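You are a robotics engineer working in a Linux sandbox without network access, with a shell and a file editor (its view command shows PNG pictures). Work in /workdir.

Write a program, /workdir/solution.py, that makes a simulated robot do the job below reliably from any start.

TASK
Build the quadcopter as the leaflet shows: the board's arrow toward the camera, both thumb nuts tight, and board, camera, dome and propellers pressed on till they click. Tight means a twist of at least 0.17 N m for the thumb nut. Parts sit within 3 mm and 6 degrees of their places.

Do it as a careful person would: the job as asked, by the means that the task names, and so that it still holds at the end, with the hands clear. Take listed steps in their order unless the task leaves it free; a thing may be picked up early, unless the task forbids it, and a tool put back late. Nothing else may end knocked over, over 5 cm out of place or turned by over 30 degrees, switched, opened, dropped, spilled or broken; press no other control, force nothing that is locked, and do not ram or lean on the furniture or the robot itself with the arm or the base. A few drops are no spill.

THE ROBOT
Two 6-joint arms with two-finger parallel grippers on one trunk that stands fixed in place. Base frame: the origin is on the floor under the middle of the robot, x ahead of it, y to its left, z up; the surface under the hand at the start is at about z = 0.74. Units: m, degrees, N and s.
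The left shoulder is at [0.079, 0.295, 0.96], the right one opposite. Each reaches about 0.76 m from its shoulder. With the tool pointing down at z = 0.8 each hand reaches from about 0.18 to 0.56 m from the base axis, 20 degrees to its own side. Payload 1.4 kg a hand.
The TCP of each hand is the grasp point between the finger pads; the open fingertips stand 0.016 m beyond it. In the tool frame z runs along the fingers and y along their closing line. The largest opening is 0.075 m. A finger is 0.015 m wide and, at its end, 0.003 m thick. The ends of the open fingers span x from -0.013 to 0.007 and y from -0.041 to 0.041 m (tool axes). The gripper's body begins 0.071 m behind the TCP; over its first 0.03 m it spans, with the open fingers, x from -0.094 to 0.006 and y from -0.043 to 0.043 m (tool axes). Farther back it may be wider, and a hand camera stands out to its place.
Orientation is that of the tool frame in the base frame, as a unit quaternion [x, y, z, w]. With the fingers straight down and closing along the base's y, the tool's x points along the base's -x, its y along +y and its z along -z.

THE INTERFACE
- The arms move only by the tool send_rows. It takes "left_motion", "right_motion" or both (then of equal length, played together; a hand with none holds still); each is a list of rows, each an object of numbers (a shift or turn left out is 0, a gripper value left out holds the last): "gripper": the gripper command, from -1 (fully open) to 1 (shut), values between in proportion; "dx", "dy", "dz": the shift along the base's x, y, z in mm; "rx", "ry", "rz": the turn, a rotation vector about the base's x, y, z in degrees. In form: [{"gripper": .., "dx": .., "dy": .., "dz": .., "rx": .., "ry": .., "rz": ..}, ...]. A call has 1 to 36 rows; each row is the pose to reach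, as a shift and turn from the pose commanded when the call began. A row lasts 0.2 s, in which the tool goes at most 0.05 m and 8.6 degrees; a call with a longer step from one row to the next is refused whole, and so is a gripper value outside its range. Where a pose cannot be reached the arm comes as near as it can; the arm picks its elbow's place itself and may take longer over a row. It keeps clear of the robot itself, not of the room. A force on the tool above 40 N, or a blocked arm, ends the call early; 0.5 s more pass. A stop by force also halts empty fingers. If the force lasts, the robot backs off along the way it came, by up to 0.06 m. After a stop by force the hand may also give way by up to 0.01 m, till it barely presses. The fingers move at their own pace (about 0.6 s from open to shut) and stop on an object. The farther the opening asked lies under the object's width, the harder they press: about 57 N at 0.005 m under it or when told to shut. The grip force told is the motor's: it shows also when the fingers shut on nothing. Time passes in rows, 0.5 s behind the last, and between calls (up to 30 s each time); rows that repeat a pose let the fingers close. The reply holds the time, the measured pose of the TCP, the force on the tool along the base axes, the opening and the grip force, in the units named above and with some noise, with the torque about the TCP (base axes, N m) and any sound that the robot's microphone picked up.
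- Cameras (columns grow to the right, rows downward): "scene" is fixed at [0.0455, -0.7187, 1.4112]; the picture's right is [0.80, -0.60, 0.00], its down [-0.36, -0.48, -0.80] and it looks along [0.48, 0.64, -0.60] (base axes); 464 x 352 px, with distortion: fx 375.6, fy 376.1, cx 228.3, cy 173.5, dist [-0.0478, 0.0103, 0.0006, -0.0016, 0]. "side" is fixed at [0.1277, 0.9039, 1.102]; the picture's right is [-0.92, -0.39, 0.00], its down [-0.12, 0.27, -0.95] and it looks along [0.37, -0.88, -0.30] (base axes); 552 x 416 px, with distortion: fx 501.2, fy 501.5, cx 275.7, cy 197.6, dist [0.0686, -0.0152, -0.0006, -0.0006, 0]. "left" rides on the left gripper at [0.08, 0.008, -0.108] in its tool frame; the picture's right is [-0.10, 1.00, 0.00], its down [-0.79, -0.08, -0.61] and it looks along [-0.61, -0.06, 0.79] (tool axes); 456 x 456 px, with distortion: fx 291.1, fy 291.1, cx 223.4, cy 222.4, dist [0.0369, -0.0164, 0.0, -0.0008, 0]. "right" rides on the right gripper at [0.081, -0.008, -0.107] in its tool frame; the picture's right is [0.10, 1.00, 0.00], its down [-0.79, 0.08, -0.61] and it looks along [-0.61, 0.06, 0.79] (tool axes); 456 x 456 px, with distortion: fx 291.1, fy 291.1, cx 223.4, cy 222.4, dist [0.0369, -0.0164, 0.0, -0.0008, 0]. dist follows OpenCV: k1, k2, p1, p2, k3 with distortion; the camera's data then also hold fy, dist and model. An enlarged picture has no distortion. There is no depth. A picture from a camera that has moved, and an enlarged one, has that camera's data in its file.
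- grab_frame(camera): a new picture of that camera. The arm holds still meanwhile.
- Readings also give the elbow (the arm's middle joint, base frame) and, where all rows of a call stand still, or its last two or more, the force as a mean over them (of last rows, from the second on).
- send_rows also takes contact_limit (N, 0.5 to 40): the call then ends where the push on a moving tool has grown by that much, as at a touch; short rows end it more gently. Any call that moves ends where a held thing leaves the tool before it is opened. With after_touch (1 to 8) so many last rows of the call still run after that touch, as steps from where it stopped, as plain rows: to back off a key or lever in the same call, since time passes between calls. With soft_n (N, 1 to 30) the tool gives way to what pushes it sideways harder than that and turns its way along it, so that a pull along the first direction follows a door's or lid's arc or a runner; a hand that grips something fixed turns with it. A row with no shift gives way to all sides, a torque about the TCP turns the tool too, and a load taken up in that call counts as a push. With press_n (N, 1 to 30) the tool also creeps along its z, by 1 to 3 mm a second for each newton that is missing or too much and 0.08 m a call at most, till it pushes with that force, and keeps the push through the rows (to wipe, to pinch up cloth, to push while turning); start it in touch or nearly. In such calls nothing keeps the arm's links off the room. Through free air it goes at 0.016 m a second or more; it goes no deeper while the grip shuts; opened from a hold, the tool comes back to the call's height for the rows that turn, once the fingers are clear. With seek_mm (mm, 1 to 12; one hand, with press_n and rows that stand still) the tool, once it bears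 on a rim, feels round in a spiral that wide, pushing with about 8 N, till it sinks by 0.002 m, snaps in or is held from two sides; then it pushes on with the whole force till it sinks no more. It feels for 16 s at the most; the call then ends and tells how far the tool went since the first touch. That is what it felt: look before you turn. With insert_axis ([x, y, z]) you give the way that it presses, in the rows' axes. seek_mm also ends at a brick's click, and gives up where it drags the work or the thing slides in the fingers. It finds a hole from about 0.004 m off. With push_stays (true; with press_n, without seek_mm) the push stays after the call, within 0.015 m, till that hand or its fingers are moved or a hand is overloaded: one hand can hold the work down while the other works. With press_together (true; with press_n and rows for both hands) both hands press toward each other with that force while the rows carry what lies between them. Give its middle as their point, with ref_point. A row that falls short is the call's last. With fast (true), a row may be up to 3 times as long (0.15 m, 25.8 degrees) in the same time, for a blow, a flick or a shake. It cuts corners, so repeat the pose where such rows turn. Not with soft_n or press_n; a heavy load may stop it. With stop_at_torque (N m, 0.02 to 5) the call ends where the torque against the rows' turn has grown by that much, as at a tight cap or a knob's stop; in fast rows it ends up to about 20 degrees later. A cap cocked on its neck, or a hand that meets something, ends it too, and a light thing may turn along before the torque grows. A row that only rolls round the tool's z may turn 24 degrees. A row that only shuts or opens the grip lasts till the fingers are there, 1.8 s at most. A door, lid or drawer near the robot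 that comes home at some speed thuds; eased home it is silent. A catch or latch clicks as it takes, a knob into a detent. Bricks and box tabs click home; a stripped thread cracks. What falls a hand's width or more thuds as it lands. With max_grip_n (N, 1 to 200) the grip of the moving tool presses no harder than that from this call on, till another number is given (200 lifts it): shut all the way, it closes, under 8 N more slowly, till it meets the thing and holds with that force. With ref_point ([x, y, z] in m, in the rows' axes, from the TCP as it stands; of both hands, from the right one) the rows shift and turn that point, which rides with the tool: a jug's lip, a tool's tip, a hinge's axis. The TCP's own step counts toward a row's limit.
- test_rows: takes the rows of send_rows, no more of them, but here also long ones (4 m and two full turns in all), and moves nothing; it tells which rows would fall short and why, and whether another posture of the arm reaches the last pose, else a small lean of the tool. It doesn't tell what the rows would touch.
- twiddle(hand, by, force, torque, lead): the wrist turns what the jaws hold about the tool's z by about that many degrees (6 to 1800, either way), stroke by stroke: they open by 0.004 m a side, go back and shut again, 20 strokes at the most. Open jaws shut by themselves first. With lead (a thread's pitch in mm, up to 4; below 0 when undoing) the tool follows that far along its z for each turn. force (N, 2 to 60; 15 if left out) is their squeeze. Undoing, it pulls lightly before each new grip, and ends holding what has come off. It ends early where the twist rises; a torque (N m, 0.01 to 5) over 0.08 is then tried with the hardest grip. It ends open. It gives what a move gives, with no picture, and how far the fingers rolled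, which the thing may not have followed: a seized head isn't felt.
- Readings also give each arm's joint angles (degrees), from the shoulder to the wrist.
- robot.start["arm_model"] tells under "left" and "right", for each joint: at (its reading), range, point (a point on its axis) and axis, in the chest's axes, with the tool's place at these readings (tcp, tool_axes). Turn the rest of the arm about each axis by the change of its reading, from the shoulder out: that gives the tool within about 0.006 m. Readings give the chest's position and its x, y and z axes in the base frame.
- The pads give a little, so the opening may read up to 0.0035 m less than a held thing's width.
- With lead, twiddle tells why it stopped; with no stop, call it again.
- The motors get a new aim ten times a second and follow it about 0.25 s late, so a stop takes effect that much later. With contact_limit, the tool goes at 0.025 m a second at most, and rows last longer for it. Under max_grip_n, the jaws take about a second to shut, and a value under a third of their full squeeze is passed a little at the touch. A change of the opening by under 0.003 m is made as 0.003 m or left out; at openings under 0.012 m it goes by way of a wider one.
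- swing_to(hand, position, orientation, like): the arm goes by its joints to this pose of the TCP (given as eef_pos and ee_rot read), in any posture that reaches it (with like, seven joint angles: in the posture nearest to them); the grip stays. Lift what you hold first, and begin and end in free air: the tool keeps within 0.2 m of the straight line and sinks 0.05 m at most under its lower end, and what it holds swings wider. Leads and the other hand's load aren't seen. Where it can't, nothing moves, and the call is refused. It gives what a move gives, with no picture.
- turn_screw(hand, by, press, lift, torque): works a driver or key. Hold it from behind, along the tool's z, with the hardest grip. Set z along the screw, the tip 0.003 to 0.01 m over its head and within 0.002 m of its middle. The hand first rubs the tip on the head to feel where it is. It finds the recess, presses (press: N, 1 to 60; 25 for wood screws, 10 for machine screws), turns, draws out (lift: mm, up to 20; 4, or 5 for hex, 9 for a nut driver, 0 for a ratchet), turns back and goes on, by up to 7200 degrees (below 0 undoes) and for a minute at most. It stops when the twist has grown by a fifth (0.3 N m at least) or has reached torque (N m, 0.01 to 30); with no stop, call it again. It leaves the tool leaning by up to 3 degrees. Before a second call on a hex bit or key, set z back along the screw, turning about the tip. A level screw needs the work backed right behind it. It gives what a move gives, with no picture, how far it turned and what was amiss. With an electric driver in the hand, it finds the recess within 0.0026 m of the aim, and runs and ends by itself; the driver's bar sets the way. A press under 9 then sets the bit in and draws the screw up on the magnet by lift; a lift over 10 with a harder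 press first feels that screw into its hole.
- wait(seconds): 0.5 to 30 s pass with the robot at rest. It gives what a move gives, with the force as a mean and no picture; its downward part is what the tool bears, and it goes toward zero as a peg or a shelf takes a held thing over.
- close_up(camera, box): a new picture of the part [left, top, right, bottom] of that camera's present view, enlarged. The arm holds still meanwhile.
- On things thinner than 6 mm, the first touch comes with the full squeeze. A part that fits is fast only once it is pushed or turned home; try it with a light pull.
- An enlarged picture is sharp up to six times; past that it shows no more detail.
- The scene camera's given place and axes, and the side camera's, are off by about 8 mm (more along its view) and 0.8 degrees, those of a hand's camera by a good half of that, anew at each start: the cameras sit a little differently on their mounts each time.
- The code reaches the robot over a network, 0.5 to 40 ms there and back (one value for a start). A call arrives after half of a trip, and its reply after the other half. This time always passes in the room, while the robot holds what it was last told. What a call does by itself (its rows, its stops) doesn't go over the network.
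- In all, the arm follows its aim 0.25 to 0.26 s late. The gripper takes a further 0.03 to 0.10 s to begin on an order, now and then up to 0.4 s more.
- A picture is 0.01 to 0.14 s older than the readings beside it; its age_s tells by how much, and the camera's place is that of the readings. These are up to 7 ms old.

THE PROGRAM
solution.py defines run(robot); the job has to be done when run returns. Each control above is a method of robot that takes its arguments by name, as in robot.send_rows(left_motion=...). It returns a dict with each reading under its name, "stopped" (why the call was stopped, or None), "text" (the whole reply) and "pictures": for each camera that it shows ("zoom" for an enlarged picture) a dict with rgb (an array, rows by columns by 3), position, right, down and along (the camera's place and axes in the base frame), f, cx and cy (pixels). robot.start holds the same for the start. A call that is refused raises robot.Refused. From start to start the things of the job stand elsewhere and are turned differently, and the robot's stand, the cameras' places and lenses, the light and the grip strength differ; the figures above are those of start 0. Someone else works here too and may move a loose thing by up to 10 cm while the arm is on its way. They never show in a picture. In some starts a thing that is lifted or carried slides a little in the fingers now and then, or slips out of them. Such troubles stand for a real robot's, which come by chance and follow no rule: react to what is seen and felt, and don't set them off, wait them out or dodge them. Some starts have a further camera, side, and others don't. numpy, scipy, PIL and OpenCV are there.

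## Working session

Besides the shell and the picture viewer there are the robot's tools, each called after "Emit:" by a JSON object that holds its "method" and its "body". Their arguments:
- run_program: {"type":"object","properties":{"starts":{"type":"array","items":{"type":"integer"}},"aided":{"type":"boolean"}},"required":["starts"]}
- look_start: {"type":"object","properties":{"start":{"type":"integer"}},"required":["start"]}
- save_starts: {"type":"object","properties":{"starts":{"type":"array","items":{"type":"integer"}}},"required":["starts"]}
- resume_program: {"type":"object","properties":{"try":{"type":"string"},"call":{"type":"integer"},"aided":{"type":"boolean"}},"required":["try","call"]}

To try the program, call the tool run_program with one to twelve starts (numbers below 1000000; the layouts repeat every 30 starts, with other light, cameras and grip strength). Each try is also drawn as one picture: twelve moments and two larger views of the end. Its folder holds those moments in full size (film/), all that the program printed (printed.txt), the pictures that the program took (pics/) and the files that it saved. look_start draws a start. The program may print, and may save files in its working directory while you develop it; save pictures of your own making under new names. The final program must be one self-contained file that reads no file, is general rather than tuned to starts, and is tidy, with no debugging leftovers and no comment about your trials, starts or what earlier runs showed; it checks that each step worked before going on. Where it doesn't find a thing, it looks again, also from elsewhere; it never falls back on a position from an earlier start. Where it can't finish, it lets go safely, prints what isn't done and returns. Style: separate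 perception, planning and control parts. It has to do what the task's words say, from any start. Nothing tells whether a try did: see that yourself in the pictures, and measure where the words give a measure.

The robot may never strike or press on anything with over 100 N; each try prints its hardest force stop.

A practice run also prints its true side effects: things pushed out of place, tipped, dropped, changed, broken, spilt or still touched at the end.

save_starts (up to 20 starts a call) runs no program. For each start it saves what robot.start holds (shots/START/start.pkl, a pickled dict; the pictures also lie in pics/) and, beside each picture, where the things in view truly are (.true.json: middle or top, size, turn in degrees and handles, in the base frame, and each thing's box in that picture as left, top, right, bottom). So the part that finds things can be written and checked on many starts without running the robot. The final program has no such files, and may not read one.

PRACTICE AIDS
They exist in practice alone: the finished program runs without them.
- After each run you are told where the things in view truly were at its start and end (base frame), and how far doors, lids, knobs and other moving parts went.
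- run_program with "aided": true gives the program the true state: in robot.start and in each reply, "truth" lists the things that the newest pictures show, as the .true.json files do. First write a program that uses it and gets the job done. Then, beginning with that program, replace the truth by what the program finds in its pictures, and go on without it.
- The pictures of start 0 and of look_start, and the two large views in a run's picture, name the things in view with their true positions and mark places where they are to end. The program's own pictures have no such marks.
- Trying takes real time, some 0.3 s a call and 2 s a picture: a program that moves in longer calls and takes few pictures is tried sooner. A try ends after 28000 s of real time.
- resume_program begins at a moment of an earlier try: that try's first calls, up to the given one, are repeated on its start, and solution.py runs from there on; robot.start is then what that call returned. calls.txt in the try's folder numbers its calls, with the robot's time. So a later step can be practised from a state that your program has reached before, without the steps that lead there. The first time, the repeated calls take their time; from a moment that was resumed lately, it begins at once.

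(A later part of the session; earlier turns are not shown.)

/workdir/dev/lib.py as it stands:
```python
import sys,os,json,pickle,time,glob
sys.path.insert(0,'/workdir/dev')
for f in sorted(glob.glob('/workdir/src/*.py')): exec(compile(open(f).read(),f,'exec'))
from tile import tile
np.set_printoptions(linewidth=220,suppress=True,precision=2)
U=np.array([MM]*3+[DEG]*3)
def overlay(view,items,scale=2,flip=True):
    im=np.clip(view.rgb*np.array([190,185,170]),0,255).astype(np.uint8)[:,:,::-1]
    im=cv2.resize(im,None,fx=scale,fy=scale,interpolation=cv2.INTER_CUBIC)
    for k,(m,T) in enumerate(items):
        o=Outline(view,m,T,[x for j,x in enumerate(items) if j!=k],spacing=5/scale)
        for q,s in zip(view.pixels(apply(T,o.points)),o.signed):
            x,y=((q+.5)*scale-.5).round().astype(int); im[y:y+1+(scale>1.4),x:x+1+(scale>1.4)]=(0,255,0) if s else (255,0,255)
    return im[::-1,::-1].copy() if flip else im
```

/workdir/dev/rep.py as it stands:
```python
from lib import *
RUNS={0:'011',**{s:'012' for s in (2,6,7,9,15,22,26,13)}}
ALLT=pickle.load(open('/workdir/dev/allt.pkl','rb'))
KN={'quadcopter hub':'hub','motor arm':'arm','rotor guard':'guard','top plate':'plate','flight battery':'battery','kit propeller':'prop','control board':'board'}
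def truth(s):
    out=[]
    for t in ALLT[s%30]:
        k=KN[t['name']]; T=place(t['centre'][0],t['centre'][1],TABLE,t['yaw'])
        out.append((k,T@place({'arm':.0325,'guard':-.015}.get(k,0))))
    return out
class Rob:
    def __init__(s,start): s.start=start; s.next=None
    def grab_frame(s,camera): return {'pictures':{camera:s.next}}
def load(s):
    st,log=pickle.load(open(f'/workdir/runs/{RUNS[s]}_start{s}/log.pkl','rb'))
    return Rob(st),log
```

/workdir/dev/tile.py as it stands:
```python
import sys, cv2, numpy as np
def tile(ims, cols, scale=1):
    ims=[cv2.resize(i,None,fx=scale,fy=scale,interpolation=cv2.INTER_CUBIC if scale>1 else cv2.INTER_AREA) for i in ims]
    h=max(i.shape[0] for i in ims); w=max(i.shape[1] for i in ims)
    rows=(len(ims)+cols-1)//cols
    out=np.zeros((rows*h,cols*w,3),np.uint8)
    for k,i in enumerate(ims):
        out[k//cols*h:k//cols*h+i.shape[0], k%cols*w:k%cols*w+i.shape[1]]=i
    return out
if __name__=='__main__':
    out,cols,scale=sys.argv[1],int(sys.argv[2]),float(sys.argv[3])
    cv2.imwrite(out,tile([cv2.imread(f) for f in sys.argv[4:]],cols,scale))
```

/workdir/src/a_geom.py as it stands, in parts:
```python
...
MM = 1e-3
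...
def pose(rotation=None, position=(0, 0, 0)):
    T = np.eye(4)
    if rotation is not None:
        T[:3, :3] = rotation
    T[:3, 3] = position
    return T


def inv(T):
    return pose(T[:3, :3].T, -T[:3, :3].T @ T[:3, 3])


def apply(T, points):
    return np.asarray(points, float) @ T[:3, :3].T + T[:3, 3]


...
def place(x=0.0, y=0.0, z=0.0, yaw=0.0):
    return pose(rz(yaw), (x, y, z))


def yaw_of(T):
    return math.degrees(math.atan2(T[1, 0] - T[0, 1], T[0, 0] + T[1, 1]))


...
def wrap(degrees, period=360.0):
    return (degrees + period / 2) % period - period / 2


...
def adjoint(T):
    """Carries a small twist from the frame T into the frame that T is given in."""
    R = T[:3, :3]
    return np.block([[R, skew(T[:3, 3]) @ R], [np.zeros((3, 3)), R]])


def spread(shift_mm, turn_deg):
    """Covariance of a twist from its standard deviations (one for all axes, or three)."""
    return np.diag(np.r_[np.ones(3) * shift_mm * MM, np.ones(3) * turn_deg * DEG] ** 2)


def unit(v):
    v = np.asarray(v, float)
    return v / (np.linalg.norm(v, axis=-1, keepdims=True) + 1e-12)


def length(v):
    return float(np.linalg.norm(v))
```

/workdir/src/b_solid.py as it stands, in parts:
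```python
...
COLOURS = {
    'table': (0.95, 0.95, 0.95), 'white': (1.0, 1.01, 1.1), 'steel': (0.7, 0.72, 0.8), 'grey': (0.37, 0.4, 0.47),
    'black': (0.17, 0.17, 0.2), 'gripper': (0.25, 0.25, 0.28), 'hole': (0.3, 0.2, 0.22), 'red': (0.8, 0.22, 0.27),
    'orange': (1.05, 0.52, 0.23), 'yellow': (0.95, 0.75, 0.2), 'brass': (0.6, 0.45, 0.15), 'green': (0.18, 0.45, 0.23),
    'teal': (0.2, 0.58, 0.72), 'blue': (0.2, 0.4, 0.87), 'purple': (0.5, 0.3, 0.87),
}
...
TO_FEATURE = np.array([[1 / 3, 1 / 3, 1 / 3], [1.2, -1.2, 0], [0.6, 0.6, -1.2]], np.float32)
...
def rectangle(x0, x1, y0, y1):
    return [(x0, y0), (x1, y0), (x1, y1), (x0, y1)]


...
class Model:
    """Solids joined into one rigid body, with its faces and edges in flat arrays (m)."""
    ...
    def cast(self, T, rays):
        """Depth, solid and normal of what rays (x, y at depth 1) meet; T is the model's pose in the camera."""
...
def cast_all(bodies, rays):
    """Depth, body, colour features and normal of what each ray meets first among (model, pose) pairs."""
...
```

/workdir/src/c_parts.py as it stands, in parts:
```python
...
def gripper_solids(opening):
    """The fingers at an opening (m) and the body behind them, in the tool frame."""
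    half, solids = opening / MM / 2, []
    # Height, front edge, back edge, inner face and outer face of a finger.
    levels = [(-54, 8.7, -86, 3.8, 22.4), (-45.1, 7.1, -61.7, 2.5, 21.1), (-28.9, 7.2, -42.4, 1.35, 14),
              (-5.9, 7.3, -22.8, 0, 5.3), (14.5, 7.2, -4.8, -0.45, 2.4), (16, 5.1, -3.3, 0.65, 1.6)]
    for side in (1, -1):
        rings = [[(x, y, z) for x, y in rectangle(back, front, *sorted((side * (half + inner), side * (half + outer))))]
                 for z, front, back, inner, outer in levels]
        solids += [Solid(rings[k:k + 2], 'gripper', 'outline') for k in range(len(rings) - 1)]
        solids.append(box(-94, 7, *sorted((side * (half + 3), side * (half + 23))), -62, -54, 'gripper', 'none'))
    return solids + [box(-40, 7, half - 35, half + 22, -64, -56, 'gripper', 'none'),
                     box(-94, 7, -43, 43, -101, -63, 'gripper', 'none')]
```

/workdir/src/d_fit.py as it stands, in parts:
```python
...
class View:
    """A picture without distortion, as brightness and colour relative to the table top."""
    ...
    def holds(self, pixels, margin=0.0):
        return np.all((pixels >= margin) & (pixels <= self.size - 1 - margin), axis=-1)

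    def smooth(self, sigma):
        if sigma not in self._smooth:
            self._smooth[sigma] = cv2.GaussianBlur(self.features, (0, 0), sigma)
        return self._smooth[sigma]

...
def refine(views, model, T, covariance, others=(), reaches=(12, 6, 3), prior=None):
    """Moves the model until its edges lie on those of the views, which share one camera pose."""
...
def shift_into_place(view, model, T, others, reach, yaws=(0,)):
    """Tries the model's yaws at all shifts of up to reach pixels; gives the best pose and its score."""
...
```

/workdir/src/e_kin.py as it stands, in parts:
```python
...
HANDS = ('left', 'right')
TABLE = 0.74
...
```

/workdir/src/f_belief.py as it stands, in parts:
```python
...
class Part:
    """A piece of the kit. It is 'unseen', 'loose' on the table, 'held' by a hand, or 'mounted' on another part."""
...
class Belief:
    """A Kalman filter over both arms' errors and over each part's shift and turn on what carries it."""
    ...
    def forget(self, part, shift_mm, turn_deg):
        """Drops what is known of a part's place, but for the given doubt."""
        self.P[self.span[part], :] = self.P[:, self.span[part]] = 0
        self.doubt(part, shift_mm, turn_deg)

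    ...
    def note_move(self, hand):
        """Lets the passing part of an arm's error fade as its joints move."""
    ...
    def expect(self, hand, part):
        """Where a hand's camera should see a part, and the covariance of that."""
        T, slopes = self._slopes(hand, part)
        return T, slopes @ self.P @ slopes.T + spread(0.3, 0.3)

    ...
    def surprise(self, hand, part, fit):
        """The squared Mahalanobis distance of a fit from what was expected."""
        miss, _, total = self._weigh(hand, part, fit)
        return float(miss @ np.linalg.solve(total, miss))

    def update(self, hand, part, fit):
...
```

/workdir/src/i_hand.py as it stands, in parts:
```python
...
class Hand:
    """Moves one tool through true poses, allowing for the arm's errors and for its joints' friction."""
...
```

```bash
cd /workdir && python3 - <<'E'
s=open('src/c_parts.py').read()
a=s.index("    levels = [(-54, 8.7"); b=s.index("    for side in (1, -1):\n        rings = [[(x, y, z) for x, y in rectangle(back")
s=s[:a]+"""    levels = [(-54, 8.9, -86, 3.8, 22.5), (-44.5, 6.9, -60.9, 3.25, 21.3), (-26.7, 7.1, -42.8, 1.95, 13.45),
              (-8.9, 6.5, -24.5, 0.25, 7), (15, 6.8, -5.4, -0.05, 2.85), (16, 5.1, -3.3, 0.65, 1.6)]
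"""+s[b:]
open('src/c_parts.py','w').write(s)
E
cat > src/g_scene.py <<'E'
# ======================================================================================
# Perception: finding and following the parts
# ======================================================================================

HUES = ('red', 'orange', 'yellow', 'green', 'teal', 'blue', 'purple')
# For each kind: the middle of its telltale colour (mm), and the least and most area (cm²) that shows.
TELLTALES = {'hub': ((0, 0, 10), 40, 400), 'plate': ((0, 0, 8), 25, 300), 'battery': ((0, 0, 25), 5, 70),
             'arm': ((-22, 0, 18), 3, 60), 'guard': ((18, 0, 10), 3, 50), 'prop': ((0, 0, 7), 3, 26),
             'board': ((0, 0, 10), 3, 24), 'camera': ((0, 0, 18), 1.5, 16), 'nut': ((0, 0, 18), 1.2, 14)}
MOTOR_TELLTALE = ((0, 0, 33), 0.6, 16)
SEEN_WELL, SEEN_AGAIN = 0.62, 0.5


def white_of(rgb):
    """The table top's colour, from a picture that is mostly of the table."""
    pixels = rgb[:300:3, ::3].reshape(-1, 3).astype(float)
    brightness = pixels.sum(axis=1)
    return np.median(pixels[brightness > np.percentile(brightness, 75)], axis=0)


def colour_masks(view):
    """Which pixels have each of the kit's hues, which are dark, and which look like the table."""
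    features = view.smooth(0.8)
    chroma = np.linalg.norm(features[..., 1:], axis=2) / (features[..., 0] + 0.08)
    hues = unit((np.array([COLOURS[hue] for hue in HUES]) @ TO_FEATURE.T)[:, 1:])
    nearest = np.argmax(features[..., 1:] @ hues.T, axis=2)
    masks = {hue: (nearest == k) & (chroma > 0.55) for k, hue in enumerate(HUES)}
    masks['dark'] = (chroma <= 0.55) & (features[..., 0] < 0.5)
    masks['table'] = (chroma < 0.2) & (features[..., 0] > 0.62)
    return masks


def silhouette(view, bodies, grow=0):
    mask = np.zeros(view.size[::-1], np.uint8)
    for model, T in bodies:
        pixels = np.clip(view.pixels(apply(T, model.corners)), -5000, 5000).round().astype(np.int32)
        for a, b in zip(model.first_corner, model.first_corner[1:]):
            cv2.fillConvexPoly(mask, cv2.convexHull(pixels[a:b]), 1)
    return cv2.dilate(mask, cv2.getStructuringElement(cv2.MORPH_ELLIPSE, (2 * grow + 1,) * 2)) > 0


def frame_of(view, model, T):
    """The corners of the pixel box round a model."""
    pixels = view.pixels(apply(T, model.corners))
    return pixels.min(axis=0), pixels.max(axis=0)


def colour_match(view, model, T, others):
    """The share of a model's visible surface that has about the colour it should have, and the share in view."""
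    low, high = frame_of(view, model, T)
    xs, ys = (np.linspace(a, b, 28) for a, b in zip(low, high))
    pixels = np.stack(np.meshgrid(xs, ys), axis=-1).reshape(-1, 2)
    own = np.isfinite(model.cast(T, view.rays(pixels))[0])
    pixels = pixels[own & view.holds(pixels)]
    _, body, expected, _ = cast_all([(model, T), *others], view.rays(pixels))
    if np.sum(body == 0) < 5:
        return 0.0, 0.0
    column, row = pixels[body == 0].round().astype(int).T
    found, expected = view.smooth(0.8)[row, column], expected[body == 0]
    tints = [f[:, 1:] / (f[:, :1] + 0.15) for f in (found, expected)]
    alike = np.linalg.norm(tints[0] - tints[1], axis=1) < 0.25 + 0.5 * np.linalg.norm(tints[1], axis=1)
    ratio = (found[:, 0] + 0.1) / (expected[:, 0] + 0.1)
    return float(np.mean(alike & (ratio > 0.5) & (ratio < 1.9))), float(len(found) / own.sum())


def on_plane(camera, view, pixels, height):
    """Where the rays through pixels meet a level plane, and how deep in the view that is."""
    rays = np.c_[view.rays(np.atleast_2d(pixels)), np.ones(len(np.atleast_2d(pixels)))] @ camera[:3, :3].T
    depth = (height - camera[2, 3]) / np.minimum(rays[:, 2], -1e-3)
    return camera[:3, 3] + rays * depth[:, None], depth


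class Scene:
    """Keeps track of the kit's parts through the pictures of the hand cameras."""

    def __init__(self, hands):
        self.hands = hands
        self.parts = [Part(kind, colour) for kind, colour, count in KIT for _ in range(count)]
        self.hub, self.belief = self.parts[0], Belief(hands, self.parts)

    def those(self, state=None, kind=None, colour=None):
        return [part for part in self.parts if state in (None, part.state) and kind in (None, part.kind)
                and colour in (None, part.colour)]

    def calibrate(self, hand):
        """Finds the table's colour in a hand's camera, and where that camera truly sits, from the fingers in it."""
        picture = hand.picture()
        hand.white = white_of(picture['rgb'])
        views = [View(picture, hand.white), View(hand.picture([88, 130, 368, 410]), hand.white)]
        fingers, told, carry = Model(gripper_solids(hand.opening)), inv(hand.told_mount), adjoint(hand.told_mount)
        T = shift_into_place(views[0], fingers, told, [], 36)[0]
        fit = refine(views, fingers, T, carry @ spread(4, 0.3) @ carry.T, (), (12, 12, 6, 3), told)
        if fit.score > 0.6:
            hand.mount = inv(fit.T)
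        return fit.score > 0.6

    def _bodies(self, hand, view):
        """The models that may show in a view with their poses in the camera, by the thing they stand for."""
        bodies, to_camera = {hand: (Model(gripper_solids(hand.opening)), inv(hand.mount))}, inv(hand.T @ hand.mount)
        for part in self.parts:
            if part.state != 'unseen':
                T = to_camera @ part.T
                low, high = frame_of(view, part.model, T)
                if T[2, 3] > 0.02 and np.all(high > 0) and np.all(low < view.size):
                    bodies[part] = (part.model, T)
        return bodies

    def _around(self, hand, view, *without):
        return [body for thing, body in self._bodies(hand, view).items() if thing not in without]

    def look(self, hand):
        """Takes a picture, follows the loose parts in it, and searches it for those that are missing."""
        view = View(hand.picture(), hand.white)
        self.belief.note_move(hand)
        shown = [part for part in self._bodies(hand, view) if part in self.those('loose')]
        for part in sorted(shown, key=lambda p: length(p.T[:3, 3] - (hand.T @ hand.mount)[:3, 3])):
            self._follow(hand, view, part)
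        self._search(hand, view)
        return view

    def _follow(self, hand, view, part):
        others = self._around(hand, view, part)
        T, covariance = self.belief.expect(hand, part)
        share = colour_match(view, part.model, T, others)[1]
        if share < 0.3:
            return None
        reach = 3 * math.sqrt(np.linalg.eigvalsh(covariance[:3, :3])[-1]) * view.f / T[2, 3]
        start = shift_into_place(view, part.model, T, others, min(reach, 40))[0] if reach > 6 else T
        fit = refine([view], part.model, start, covariance * 2, others, (6, 3), T)
        log('follow', part, round(share, 2), round(reach), round(fit.score, 2), round(fit.count), round(self.belief.surprise(hand, part, fit), 1), np.round(colour_match(view, part.model, fit.T, others), 2))
        if fit.score > SEEN_AGAIN and fit.count > 10 and self.belief.surprise(hand, part, fit) < 30:
            self.belief.update(hand, part, fit)
            return fit
        return None

    def _seeds(self, hand, view, part, masks):
        """Poses on the table, as yet unturned, where patches of a part's telltale colour suggest it."""
        point, least, most = MOTOR_TELLTALE if part.colour == 'white' else TELLTALES[part.kind]
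        free = ~silhouette(view, self._bodies(hand, view).values(), 3)
        mask = (masks.get(part.colour, masks['dark']) & free).astype(np.uint8)
        _, _, stats, middles = cv2.connectedComponentsWithStats(cv2.morphologyEx(mask, cv2.MORPH_CLOSE, np.ones((3, 3))))
        camera = hand.T @ hand.mount
        spots, depths = on_plane(camera, view, middles[1:], TABLE + point[2] * MM)
        slants = np.linalg.norm(spots - camera[:3, 3], axis=1)
        areas = stats[1:, cv2.CC_STAT_AREA] * (100 * depths / view.f) ** 2 * depths / slants
        plausible = ((areas > least) & (areas < most) & (slants < 0.6) & (np.abs(spots[:, 0] - 0.54) < 0.36)
                     & (np.abs(spots[:, 1]) < 0.72))
        return [(spot, np.array(point) * MM) for spot in spots[plausible]]

    def _search(self, hand, view):
        masks = colour_masks(view)
        for kind, colour, _ in KIT:
            missing = self.those('unseen', kind, colour)
            if kind == 'dome' or not missing:
                continue
            for spot, point in self._seeds(hand, view, missing[0], masks):
                if missing and self._try(hand, view, missing[0], spot, point):
                    missing.pop(0)

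    def _try(self, hand, view, part, spot, point):
        others, camera = self._around(hand, view), hand.T @ hand.mount
        size = np.linalg.norm(part.model.corners[:, :2], axis=1).max()
        reach = (0.3 * size + 4 * MM) * view.f / (inv(camera) @ np.r_[spot, 1])[2]
        trials = []
        for yaw in np.arange(0, part.period or 1, 15):
            T = inv(camera) @ pose(None, spot) @ place(yaw=yaw) @ pose(None, -point)
            trials.append(shift_into_place(view, part.model, T, others[:1], reach))
        best = None
        for T, match in sorted(trials, key=lambda trial: -trial[1])[:3]:
            found = camera @ T
            part.local = place(found[0, 3], found[1, 3], TABLE, yaw_of(found))
            self.belief.forget(part, 15, 10)
            prior, covariance = self.belief.expect(hand, part)
            fit = refine([view], part.model, T, covariance, others, (10, 6, 3), prior)
            if best is None or fit.score > best[0].score:
                best = fit, part.local, match
        fit, part.local, match = best
        colour, share = colour_match(view, part.model, fit.T, others)
        log('try', part, (camera @ fit.T)[:3, 3], yaw_of(camera @ fit.T), match, fit.score, fit.count, colour, share, self.belief.surprise(hand, part, fit))
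        if fit.score < SEEN_WELL or colour < 0.6 or share < 0.6 or self.belief.surprise(hand, part, fit) > 30:
            return False
        part.state = 'loose'
        self.belief.update(hand, part, fit)
        return True
E
cd dev && cat > t6.py <<'E'
from rep import *
import lib
VERB=int(os.environ.get('V',0))
TR=[]
def log(*a):
    if a[0]=='try': TR.append((s,)+a[1:])
    if VERB: print('   ',*[np.round(x,2) if isinstance(x,(float,np.ndarray)) else x for x in a])
lib.log=log
def close_up(s,camera,box): return {'pictures':{'zoom':s.zoom}}
Rob.close_up=close_up
ims=[]
for s in ([int(a) for a in sys.argv[1:]] or RUNS):
    rob,lg=load(s); H=[Hand(rob,h) for h in HANDS]; sc=Scene(H); t=time.time()
    for h in H:
        fr=[e for e in lg if e['kind']=='frame' and e['h']==h.name]
        rob.next=fr[2]['p']; rob.zoom=[e for e in lg if e['kind']=='fingers' and e['h']==h.name][0]['p']; ok=sc.calibrate(h)
        if not ok: print('calib fail')
    for h in H:
        for e in [e for e in lg if e['kind']=='frame' and e['h']==h.name]:
            rob.next=e['p']
            if VERB: print(h.name,e['i'])
            v=sc.look(h)
            if len(sys.argv)==2: ims.append(overlay(v,list(sc._bodies(h,v).values()),1,False)[:340])
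    tr=truth(s); errs=[]; bad=[]
    for p in sc.those('loose'):
        c=[T for k,T in tr if k==p.kind]
        if c:
            T=min(c,key=lambda T:length(T[:3,3]-p.T[:3,3])); e=np.r_[(p.T[:2,3]-T[:2,3])/MM,wrap(yaw_of(p.T)-yaw_of(T),p.period)]
            errs.append(e)
            if length(e[:2])>35 or abs(e[2])>8: bad.append((str(p),p.T[:2,3].round(2),e))
    errs=np.array(errs)
    print(s,f'{time.time()-t:.0f}s','missing',[str(p) for p in sc.those('unseen')],'bad',bad,'err',np.median(errs,0),errs.std(0))
pickle.dump([(a[0],str(a[1]))+a[2:] for a in TR],open('tries.pkl','wb'))
if ims: cv2.imwrite('../v/a.png',tile(ims,4))
E
export OMP_NUM_THREADS=1 OPENBLAS_NUM_THREADS=1; V=1 python3 t6.py 0
```

```text
left 0
    try teal battery [0.31 0.3  0.74] 28.68 0.6 0.93 58.4 0.95 1.0 2.52
    try red arm [0.4  0.18 0.74] 168.8 0.2 0.27 108.4 0.57 0.88 0.88
    try red arm [0.46 0.15 0.74] -174.03 0.53 0.87 60.4 0.88 0.64 1.36
    try white arm [0.21 0.3  0.74] 76.21 0.25 0.31 34.0 0.72 0.19 0.14
    try white arm [0.22 0.61 0.73] -75.19 0.21 0.13 96.2 0.35 0.68 0.34
    try white arm [0.3  0.67 0.75] 178.0 0.28 0.3 101.0 0.51 0.99 0.85
    try white arm [0.37 0.32 0.74] -155.03 0.22 0.38 78.2 0.52 0.77 1.51
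    try white arm [0.38 0.2  0.74] 119.69 0.33 0.3 74.4 0.57 0.74 0.09
    try white arm [0.37 0.52 0.74] -179.57 0.26 0.26 93.8 0.55 1.0 0.26
    try white arm [0.5  0.59 0.75] 156.81 0.19 0.3 71.2 0.04 0.95 2.47
    try white arm [0.55 0.6  0.75] -150.56 0.31 0.46 20.0 0.0 0.62 1.04
    try yellow guard [0.6  0.43 0.74] -74.23 0.65 0.77 165.2 1.0 1.0 0.22
    try blue prop [0.37 0.39 0.74] -1.55 0.9 0.92 42.4 0.98 1.0 0.2
    try blue prop [0.41 0.55 0.74] 15.94 0.43 0.43 36.6 0.95 1.0 2.85
    try blue prop [0.54 0.63 0.74] 117.54 0.27 0.39 17.6 0.49 0.36 0.81
    try orange prop [0.45 0.44 0.74] 6.65 0.71 0.95 33.4 0.99 1.0 0.76
    try green board [0.38 0.31 0.74] 154.15 0.72 0.89 63.2 0.93 1.0 2.22
    try red camera [0.4  0.19 0.74] -10.09 0.79 0.86 53.0 0.94 1.0 0.33
left 1
    follow orange prop 0.68 25 0.89 52 6.5 [0.99 0.63]
    follow yellow guard 0.9 11 0.82 199 2.1 [1.   0.91]
    try white arm [0.51 0.54 0.74] -105.49 0.16 0.22 129.0 0.2 1.0 0.3
    try white arm [0.49 0.31 0.74] 92.87 0.58 0.82 141.4 0.93 0.82 0.66
    try white arm [0.54 0.69 0.74] -42.14 0.36 0.38 43.0 0.55 0.37 1.06
    try white arm [0.56 0.6  0.74] 141.81 0.23 0.3 99.0 0.01 0.9 0.69
    try white arm [0.61 0.28 0.74] -159.19 0.33 0.5 85.2 0.32 0.9 1.0
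    try white arm [0.61 0.2  0.74] 62.2 0.4 0.47 35.0 0.79 0.35 1.14
    try white arm [0.61 0.28 0.74] -160.23 0.3 0.46 88.4 0.31 0.9 0.39
    try white arm [0.61 0.28 0.74] -159.05 0.3 0.5 85.8 0.33 0.9 1.22
    try white arm [0.72 0.58 0.74] -174.1 0.27 0.32 55.6 0.65 0.94 3.35
    try white arm [0.77 0.18 0.74] -133.03 0.27 0.52 42.4 0.5 0.57 0.69
    try yellow guard [0.63 0.27 0.74] 89.83 0.66 0.8 190.6 0.86 0.93 0.15
    try blue prop [0.46 0.55 0.74] 18.02 0.38 0.25 58.4 1.0 0.86 0.98
    try orange prop [0.63 0.56 0.74] 17.02 0.46 0.36 36.6 0.94 0.98 2.04
left 2
    follow red arm 1.0 21 0.91 191 1.0 [0.85 1.  ]
    follow white arm 0.85 8 0.86 148 0.4 [0.94 0.84]
    follow yellow guard 0.99 4 0.83 252 1.1 [0.99 0.99]
    try grey hub [0.53 0.03 0.74] 163.69 0.12 0.22 288.6 0.8 0.94 0.44
    try black plate [0.53 0.02 0.74] -0.02 0.21 0.35 156.0 0.8 0.96 1.59
    try red arm [0.52 0.06 0.74] -44.76 0.2 0.26 154.2 0.35 1.0 0.53
    try red arm [0.56 0.03 0.74] -96.6 0.19 0.24 114.0 0.33 0.89 2.05
    try white arm [0.39 0.04 0.74] 6.01 0.24 0.29 80.0 0.62 0.29 0.45
    try white arm [ 0.51 -0.12  0.74] 60.54 0.41 0.44 36.2 0.27 0.42 0.68
    try white arm [0.78 0.16 0.74] -97.65 0.28 0.5 57.6 0.58 0.78 2.27
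    try white arm [ 0.75 -0.01  0.74] 23.81 0.25 0.55 54.4 0.74 0.72 0.49
    try white arm [0.78 0.15 0.74] -14.26 0.21 0.39 67.4 0.76 1.0 0.05
    try white arm [ 0.65 -0.18  0.74] -166.35 0.42 0.81 24.0 0.87 0.38 0.45
    try white arm [0.86 0.   0.74] 164.29 0.4 0.57 29.2 0.76 0.86 1.96
    try blue prop [0.39 0.03 0.74] -176.52 0.41 0.84 61.0 0.96 0.71 3.79
left 3
    follow red camera 1.0 5 0.84 43 3.5 [0.9 1. ]
    follow teal battery 0.54 6 0.87 58 0.7 [0.92 0.54]
    follow blue prop 1.0 5 0.9 43 2.1 [0.99 1.  ]
    follow red arm 1.0 3 0.85 117 1.2 [0.81 1.  ]
    follow green board 1.0 4 0.88 89 1.6 [0.94 1.  ]
    follow white arm 0.94 3 0.82 94 0.2 [0.94 0.94]
    try grey hub [0.53 0.04 0.74] -179.59 0.79 0.85 230.2 0.92 1.0 0.59
    try black plate [0.22 0.06 0.74] 91.94 0.3 0.24 165.6 0.42 0.86 1.36
    try white arm [ 0.25 -0.    0.74] 115.47 0.15 0.18 125.4 0.8 1.0 0.39
    try white arm [0.37 0.12 0.74] -90.02 0.11 0.15 116.0 0.67 0.98 0.42
    try white arm [ 0.52 -0.06  0.74] 4.01 0.3 0.54 26.0 0.38 0.38 0.84
    try purple nut [0.35 0.12 0.74] 0.2 0.91 0.89 25.4 0.93 1.0 0.08
left 4
    follow teal battery 0.31 12 0.94 27 2.4 [0.95 0.36]
    follow red camera 1.0 4 0.84 42 0.4 [0.88 1.  ]
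    follow red arm 1.0 4 0.9 181 0.3 [0.87 1.  ]
    follow purple nut 1.0 3 0.86 24 0.0 [0.95 1.  ]
    follow blue prop 0.84 4 0.88 40 0.3 [0.91 0.84]
    follow grey hub 0.71 4 0.89 180 0.5 [0.95 0.71]
    try white arm [0.26 0.25 0.74] -2.81 0.15 0.2 138.4 0.5 1.0 0.31
right 0
    try red arm [ 0.43 -0.19  0.73] -161.15 0.59 0.73 124.4 0.84 1.0 0.67
    try white arm [ 0.25 -0.39  0.74] -3.19 0.22 0.18 107.8 0.5 0.72 0.62
    try white arm [ 0.43 -0.19  0.74] -73.66 0.45 0.53 78.2 0.9 0.18 1.73
    try white arm [ 0.42 -0.48  0.74] -179.46 0.15 0.11 76.8 0.03 1.0 0.18
    try white arm [ 0.48 -0.4   0.74] -0.42 0.15 0.18 74.6 0.18 1.0 0.19
    try white arm [ 0.61 -0.18  0.74] 135.28 0.53 0.65 44.0 0.94 0.57 0.16
    try white arm [ 0.59 -0.51  0.74] 2.42 0.15 0.09 61.4 0.01 1.0 0.38
    try white arm [ 0.54 -0.58  0.73] 81.64 0.18 0.1 48.0 0.3 0.72 2.12
    try orange prop [ 0.28 -0.3   0.74] 88.99 0.31 0.91 57.6 0.99 1.0 2.92
right 1
    try black plate [ 0.67 -0.43  0.74] 5.41 0.14 0.13 124.8 0.0 1.0 1.43
    try white arm [ 0.45 -0.37  0.73] 8.24 0.38 0.41 97.6 0.38 0.52 2.65
    try white arm [ 0.47 -0.53  0.74] 32.04 0.14 0.11 150.2 0.22 0.93 0.32
    try white arm [ 0.49 -0.39  0.74] -12.51 0.16 0.19 133.6 0.55 0.8 0.3
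    try white arm [ 0.53 -0.49  0.74] 133.82 0.13 0.1 97.6 0.13 0.93 0.07
    try white arm [ 0.6  -0.19  0.74] -110.04 0.43 0.71 62.4 0.9 0.66 2.2
    try yellow guard [ 0.45 -0.37  0.74] 136.76 0.66 0.8 242.6 1.0 0.69 0.22
    try yellow guard [ 0.69 -0.36  0.74] 168.39 0.22 0.34 97.6 0.35 0.53 0.77
    try yellow guard [ 0.66 -0.32  0.74] -146.71 0.15 0.37 121.6 0.46 0.62 0.82
right 2
    follow red arm 0.92 45 0.84 191 5.3 [0.86 1.  ]
    follow blue prop 0.82 30 0.74 45 12.0 [0.96 0.38]
    follow white arm 0.93 10 0.68 77 1.3 [0.93 0.9 ]
    follow grey hub 1.0 9 0.78 292 3.2 [0.95 1.  ]
    follow yellow guard 0.6 4 0.7 117 1.6 [0.87 0.57]
    try black plate [ 0.49 -0.1   0.74] 0.0 0.79 0.85 208.0 0.97 1.0 0.93
    try yellow guard [ 0.68 -0.33  0.74] -70.41 0.46 0.76 201.0 0.94 0.91 1.09
    try purple nut [ 0.66 -0.06  0.74] -0.09 0.83 0.78 20.6 0.91 1.0 0.37
right 3
    follow orange prop 0.91 9 0.89 58 3.1 [0.9  0.97]
    follow blue prop 0.71 4 0.89 27 4.6 [0.96 0.66]
    follow purple nut 1.0 4 0.83 26 0.9 [0.92 1.  ]
    follow black plate 1.0 3 0.84 122 1.7 [0.93 1.  ]
    follow yellow guard 0.67 3 0.76 142 0.9 [0.96 0.66]
    follow grey hub 0.79 2 0.73 160 0.3 [0.92 0.79]
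    follow red arm 0.54 3 0.7 50 1.2 [0.83 0.54]
    follow red camera 1.0 3 0.79 44 1.0 [0.77 1.  ]
    follow white arm 0.37 2 0.64 25 0.2 [0.93 0.37]
    follow purple nut 1.0 3 0.71 14 0.7 [0.88 1.  ]
    follow yellow guard 0.38 3 0.68 69 1.0 [0.86 0.37]
    follow white arm 0.88 3 0.64 69 0.3 [0.66 0.88]
    follow yellow guard 0.66 2 0.65 90 1.4 [0.87 0.68]
right 4
    follow red arm 1.0 9 0.86 180 2.2 [0.85 1.  ]
    follow black plate 1.0 3 0.82 169 2.9 [0.98 1.  ]
    follow blue prop 1.0 3 0.87 43 0.6 [0.94 1.  ]
    follow purple nut 0.68 3 0.79 9 0.4 [0.91 0.67]
    follow yellow guard 0.4 3 0.19 65 0.5 [0.09 0.4 ]
0 63s missing ['white dome'] bad [] err [ 3.35  5.68 -0.06] [0.5  1.65 0.69]
```

```bash
cd /workdir/dev && export OMP_NUM_THREADS=1 OPENBLAS_NUM_THREADS=1 && python3 -m cProfile -s cumtime t6.py 0 2>&1 | head -45
```

```text
0 66s missing ['white dome'] bad [] err [ 3.35  5.68 -0.06] [0.5  1.65 0.69]
         4164154 function calls (4085442 primitive calls) in 67.789 seconds

   Ordered by: cumulative time

   ncalls  tottime  percall  cumtime  percall filename:lineno(function)
    388/1    0.008    0.000   67.791   67.791 {built-in method builtins.exec}
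        1    0.005    0.005   67.791   67.791 t6.py:1(<module>)
       10    0.003    0.000   65.452    6.545 g_scene.py:111(look)
       10    0.004    0.000   62.467    6.247 g_scene.py:150(_search)
       71    0.052    0.001   61.429    0.865 g_scene.py:160(_try)
     1515    0.171    0.000   57.243    0.038 d_fit.py:173(shift_into_place)
     1515    0.528    0.000   52.491    0.035 d_fit.py:115(correlate)
     4545   50.627    0.011   50.627    0.011 {matchTemplate}
     2326    0.733    0.000    5.974    0.003 d_fit.py:52(__init__)
     2496    0.346    0.000    4.692    0.002 b_solid.py:146(cast_all)
     9977    2.809    0.000    4.443    0.000 b_solid.py:118(cast)
      251    0.345    0.001    3.674    0.015 d_fit.py:144(refine)
       59    0.004    0.000    2.702    0.046 g_scene.py:121(_follow)
       56    0.006    0.000    2.616    0.047 __init__.py:1(<module>)
      203    0.034    0.000    1.806    0.009 g_scene.py:97(_bodies)
      225    0.091    0.000    1.496    0.007 b_solid.py:73(__init__)
      879    0.046    0.000    1.286    0.001 e_kin.py:101(truly)
     3217    0.106    0.000    1.247    0.000 b_solid.py:95(_faces)
      130    0.001    0.000    1.188    0.009 g_scene.py:108(_around)
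    12770    0.345    0.000    1.077    0.000 numeric.py:1556(cross)
    473/1    0.005    0.000    1.007    1.007 <frozen importlib._bootstrap>:1349(_find_and_load)
    472/1    0.003    0.000    1.007    1.007 <frozen importlib._bootstrap>:1304(_find_and_load_unlocked)
    451/1    0.003    0.000    1.007    1.007 <frozen importlib._bootstrap>:911(_load_unlocked)
    366/1    0.002    0.000    1.007    1.007 <frozen importlib._bootstrap_external>:1017(exec_module)
   1112/3    0.003    0.000    1.007    0.336 <frozen importlib._bootstrap>:480(_call_with_frames_removed)
        1    0.000    0.000    1.006    1.006 rep.py:1(<module>)
        1    0.001    0.001    1.003    1.003 lib.py:1(<module>)
        1    0.000    0.000    0.951    0.951 a_geom.py:1(<module>)
    20361    0.042    0.000    0.942    0.000 a_geom.py:38(turn)
      493    0.026    0.000    0.923    0.002 f_belief.py:64(_slopes)
    48895    0.080    0.000    0.917    0.000 fromnumeric.py:51(_wrapfunc)
    20361    0.866    0.000    0.866    0.000 {Rodrigues}
    454/7    0.001    0.000    0.843    0.120 {built-in method builtins.__import__}
     1758    0.139    0.000    0.761    0.000 e_kin.py:33(frames)
      170    0.033    0.000    0.751    0.004 g_scene.py:48(colour_match)
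    85498    0.749    0.000    0.749    0.000 {method 'reduce' of 'numpy.ufunc' objects}
    38310    0.181    0.000    0.657    0.000 numeric.py:1482(moveaxis)
       53    0.009    0.000    0.638    0.012 g_scene.py:136(_seeds)
      386    0.002    0.000    0.615    0.002 i_hand.py:36(T)
```

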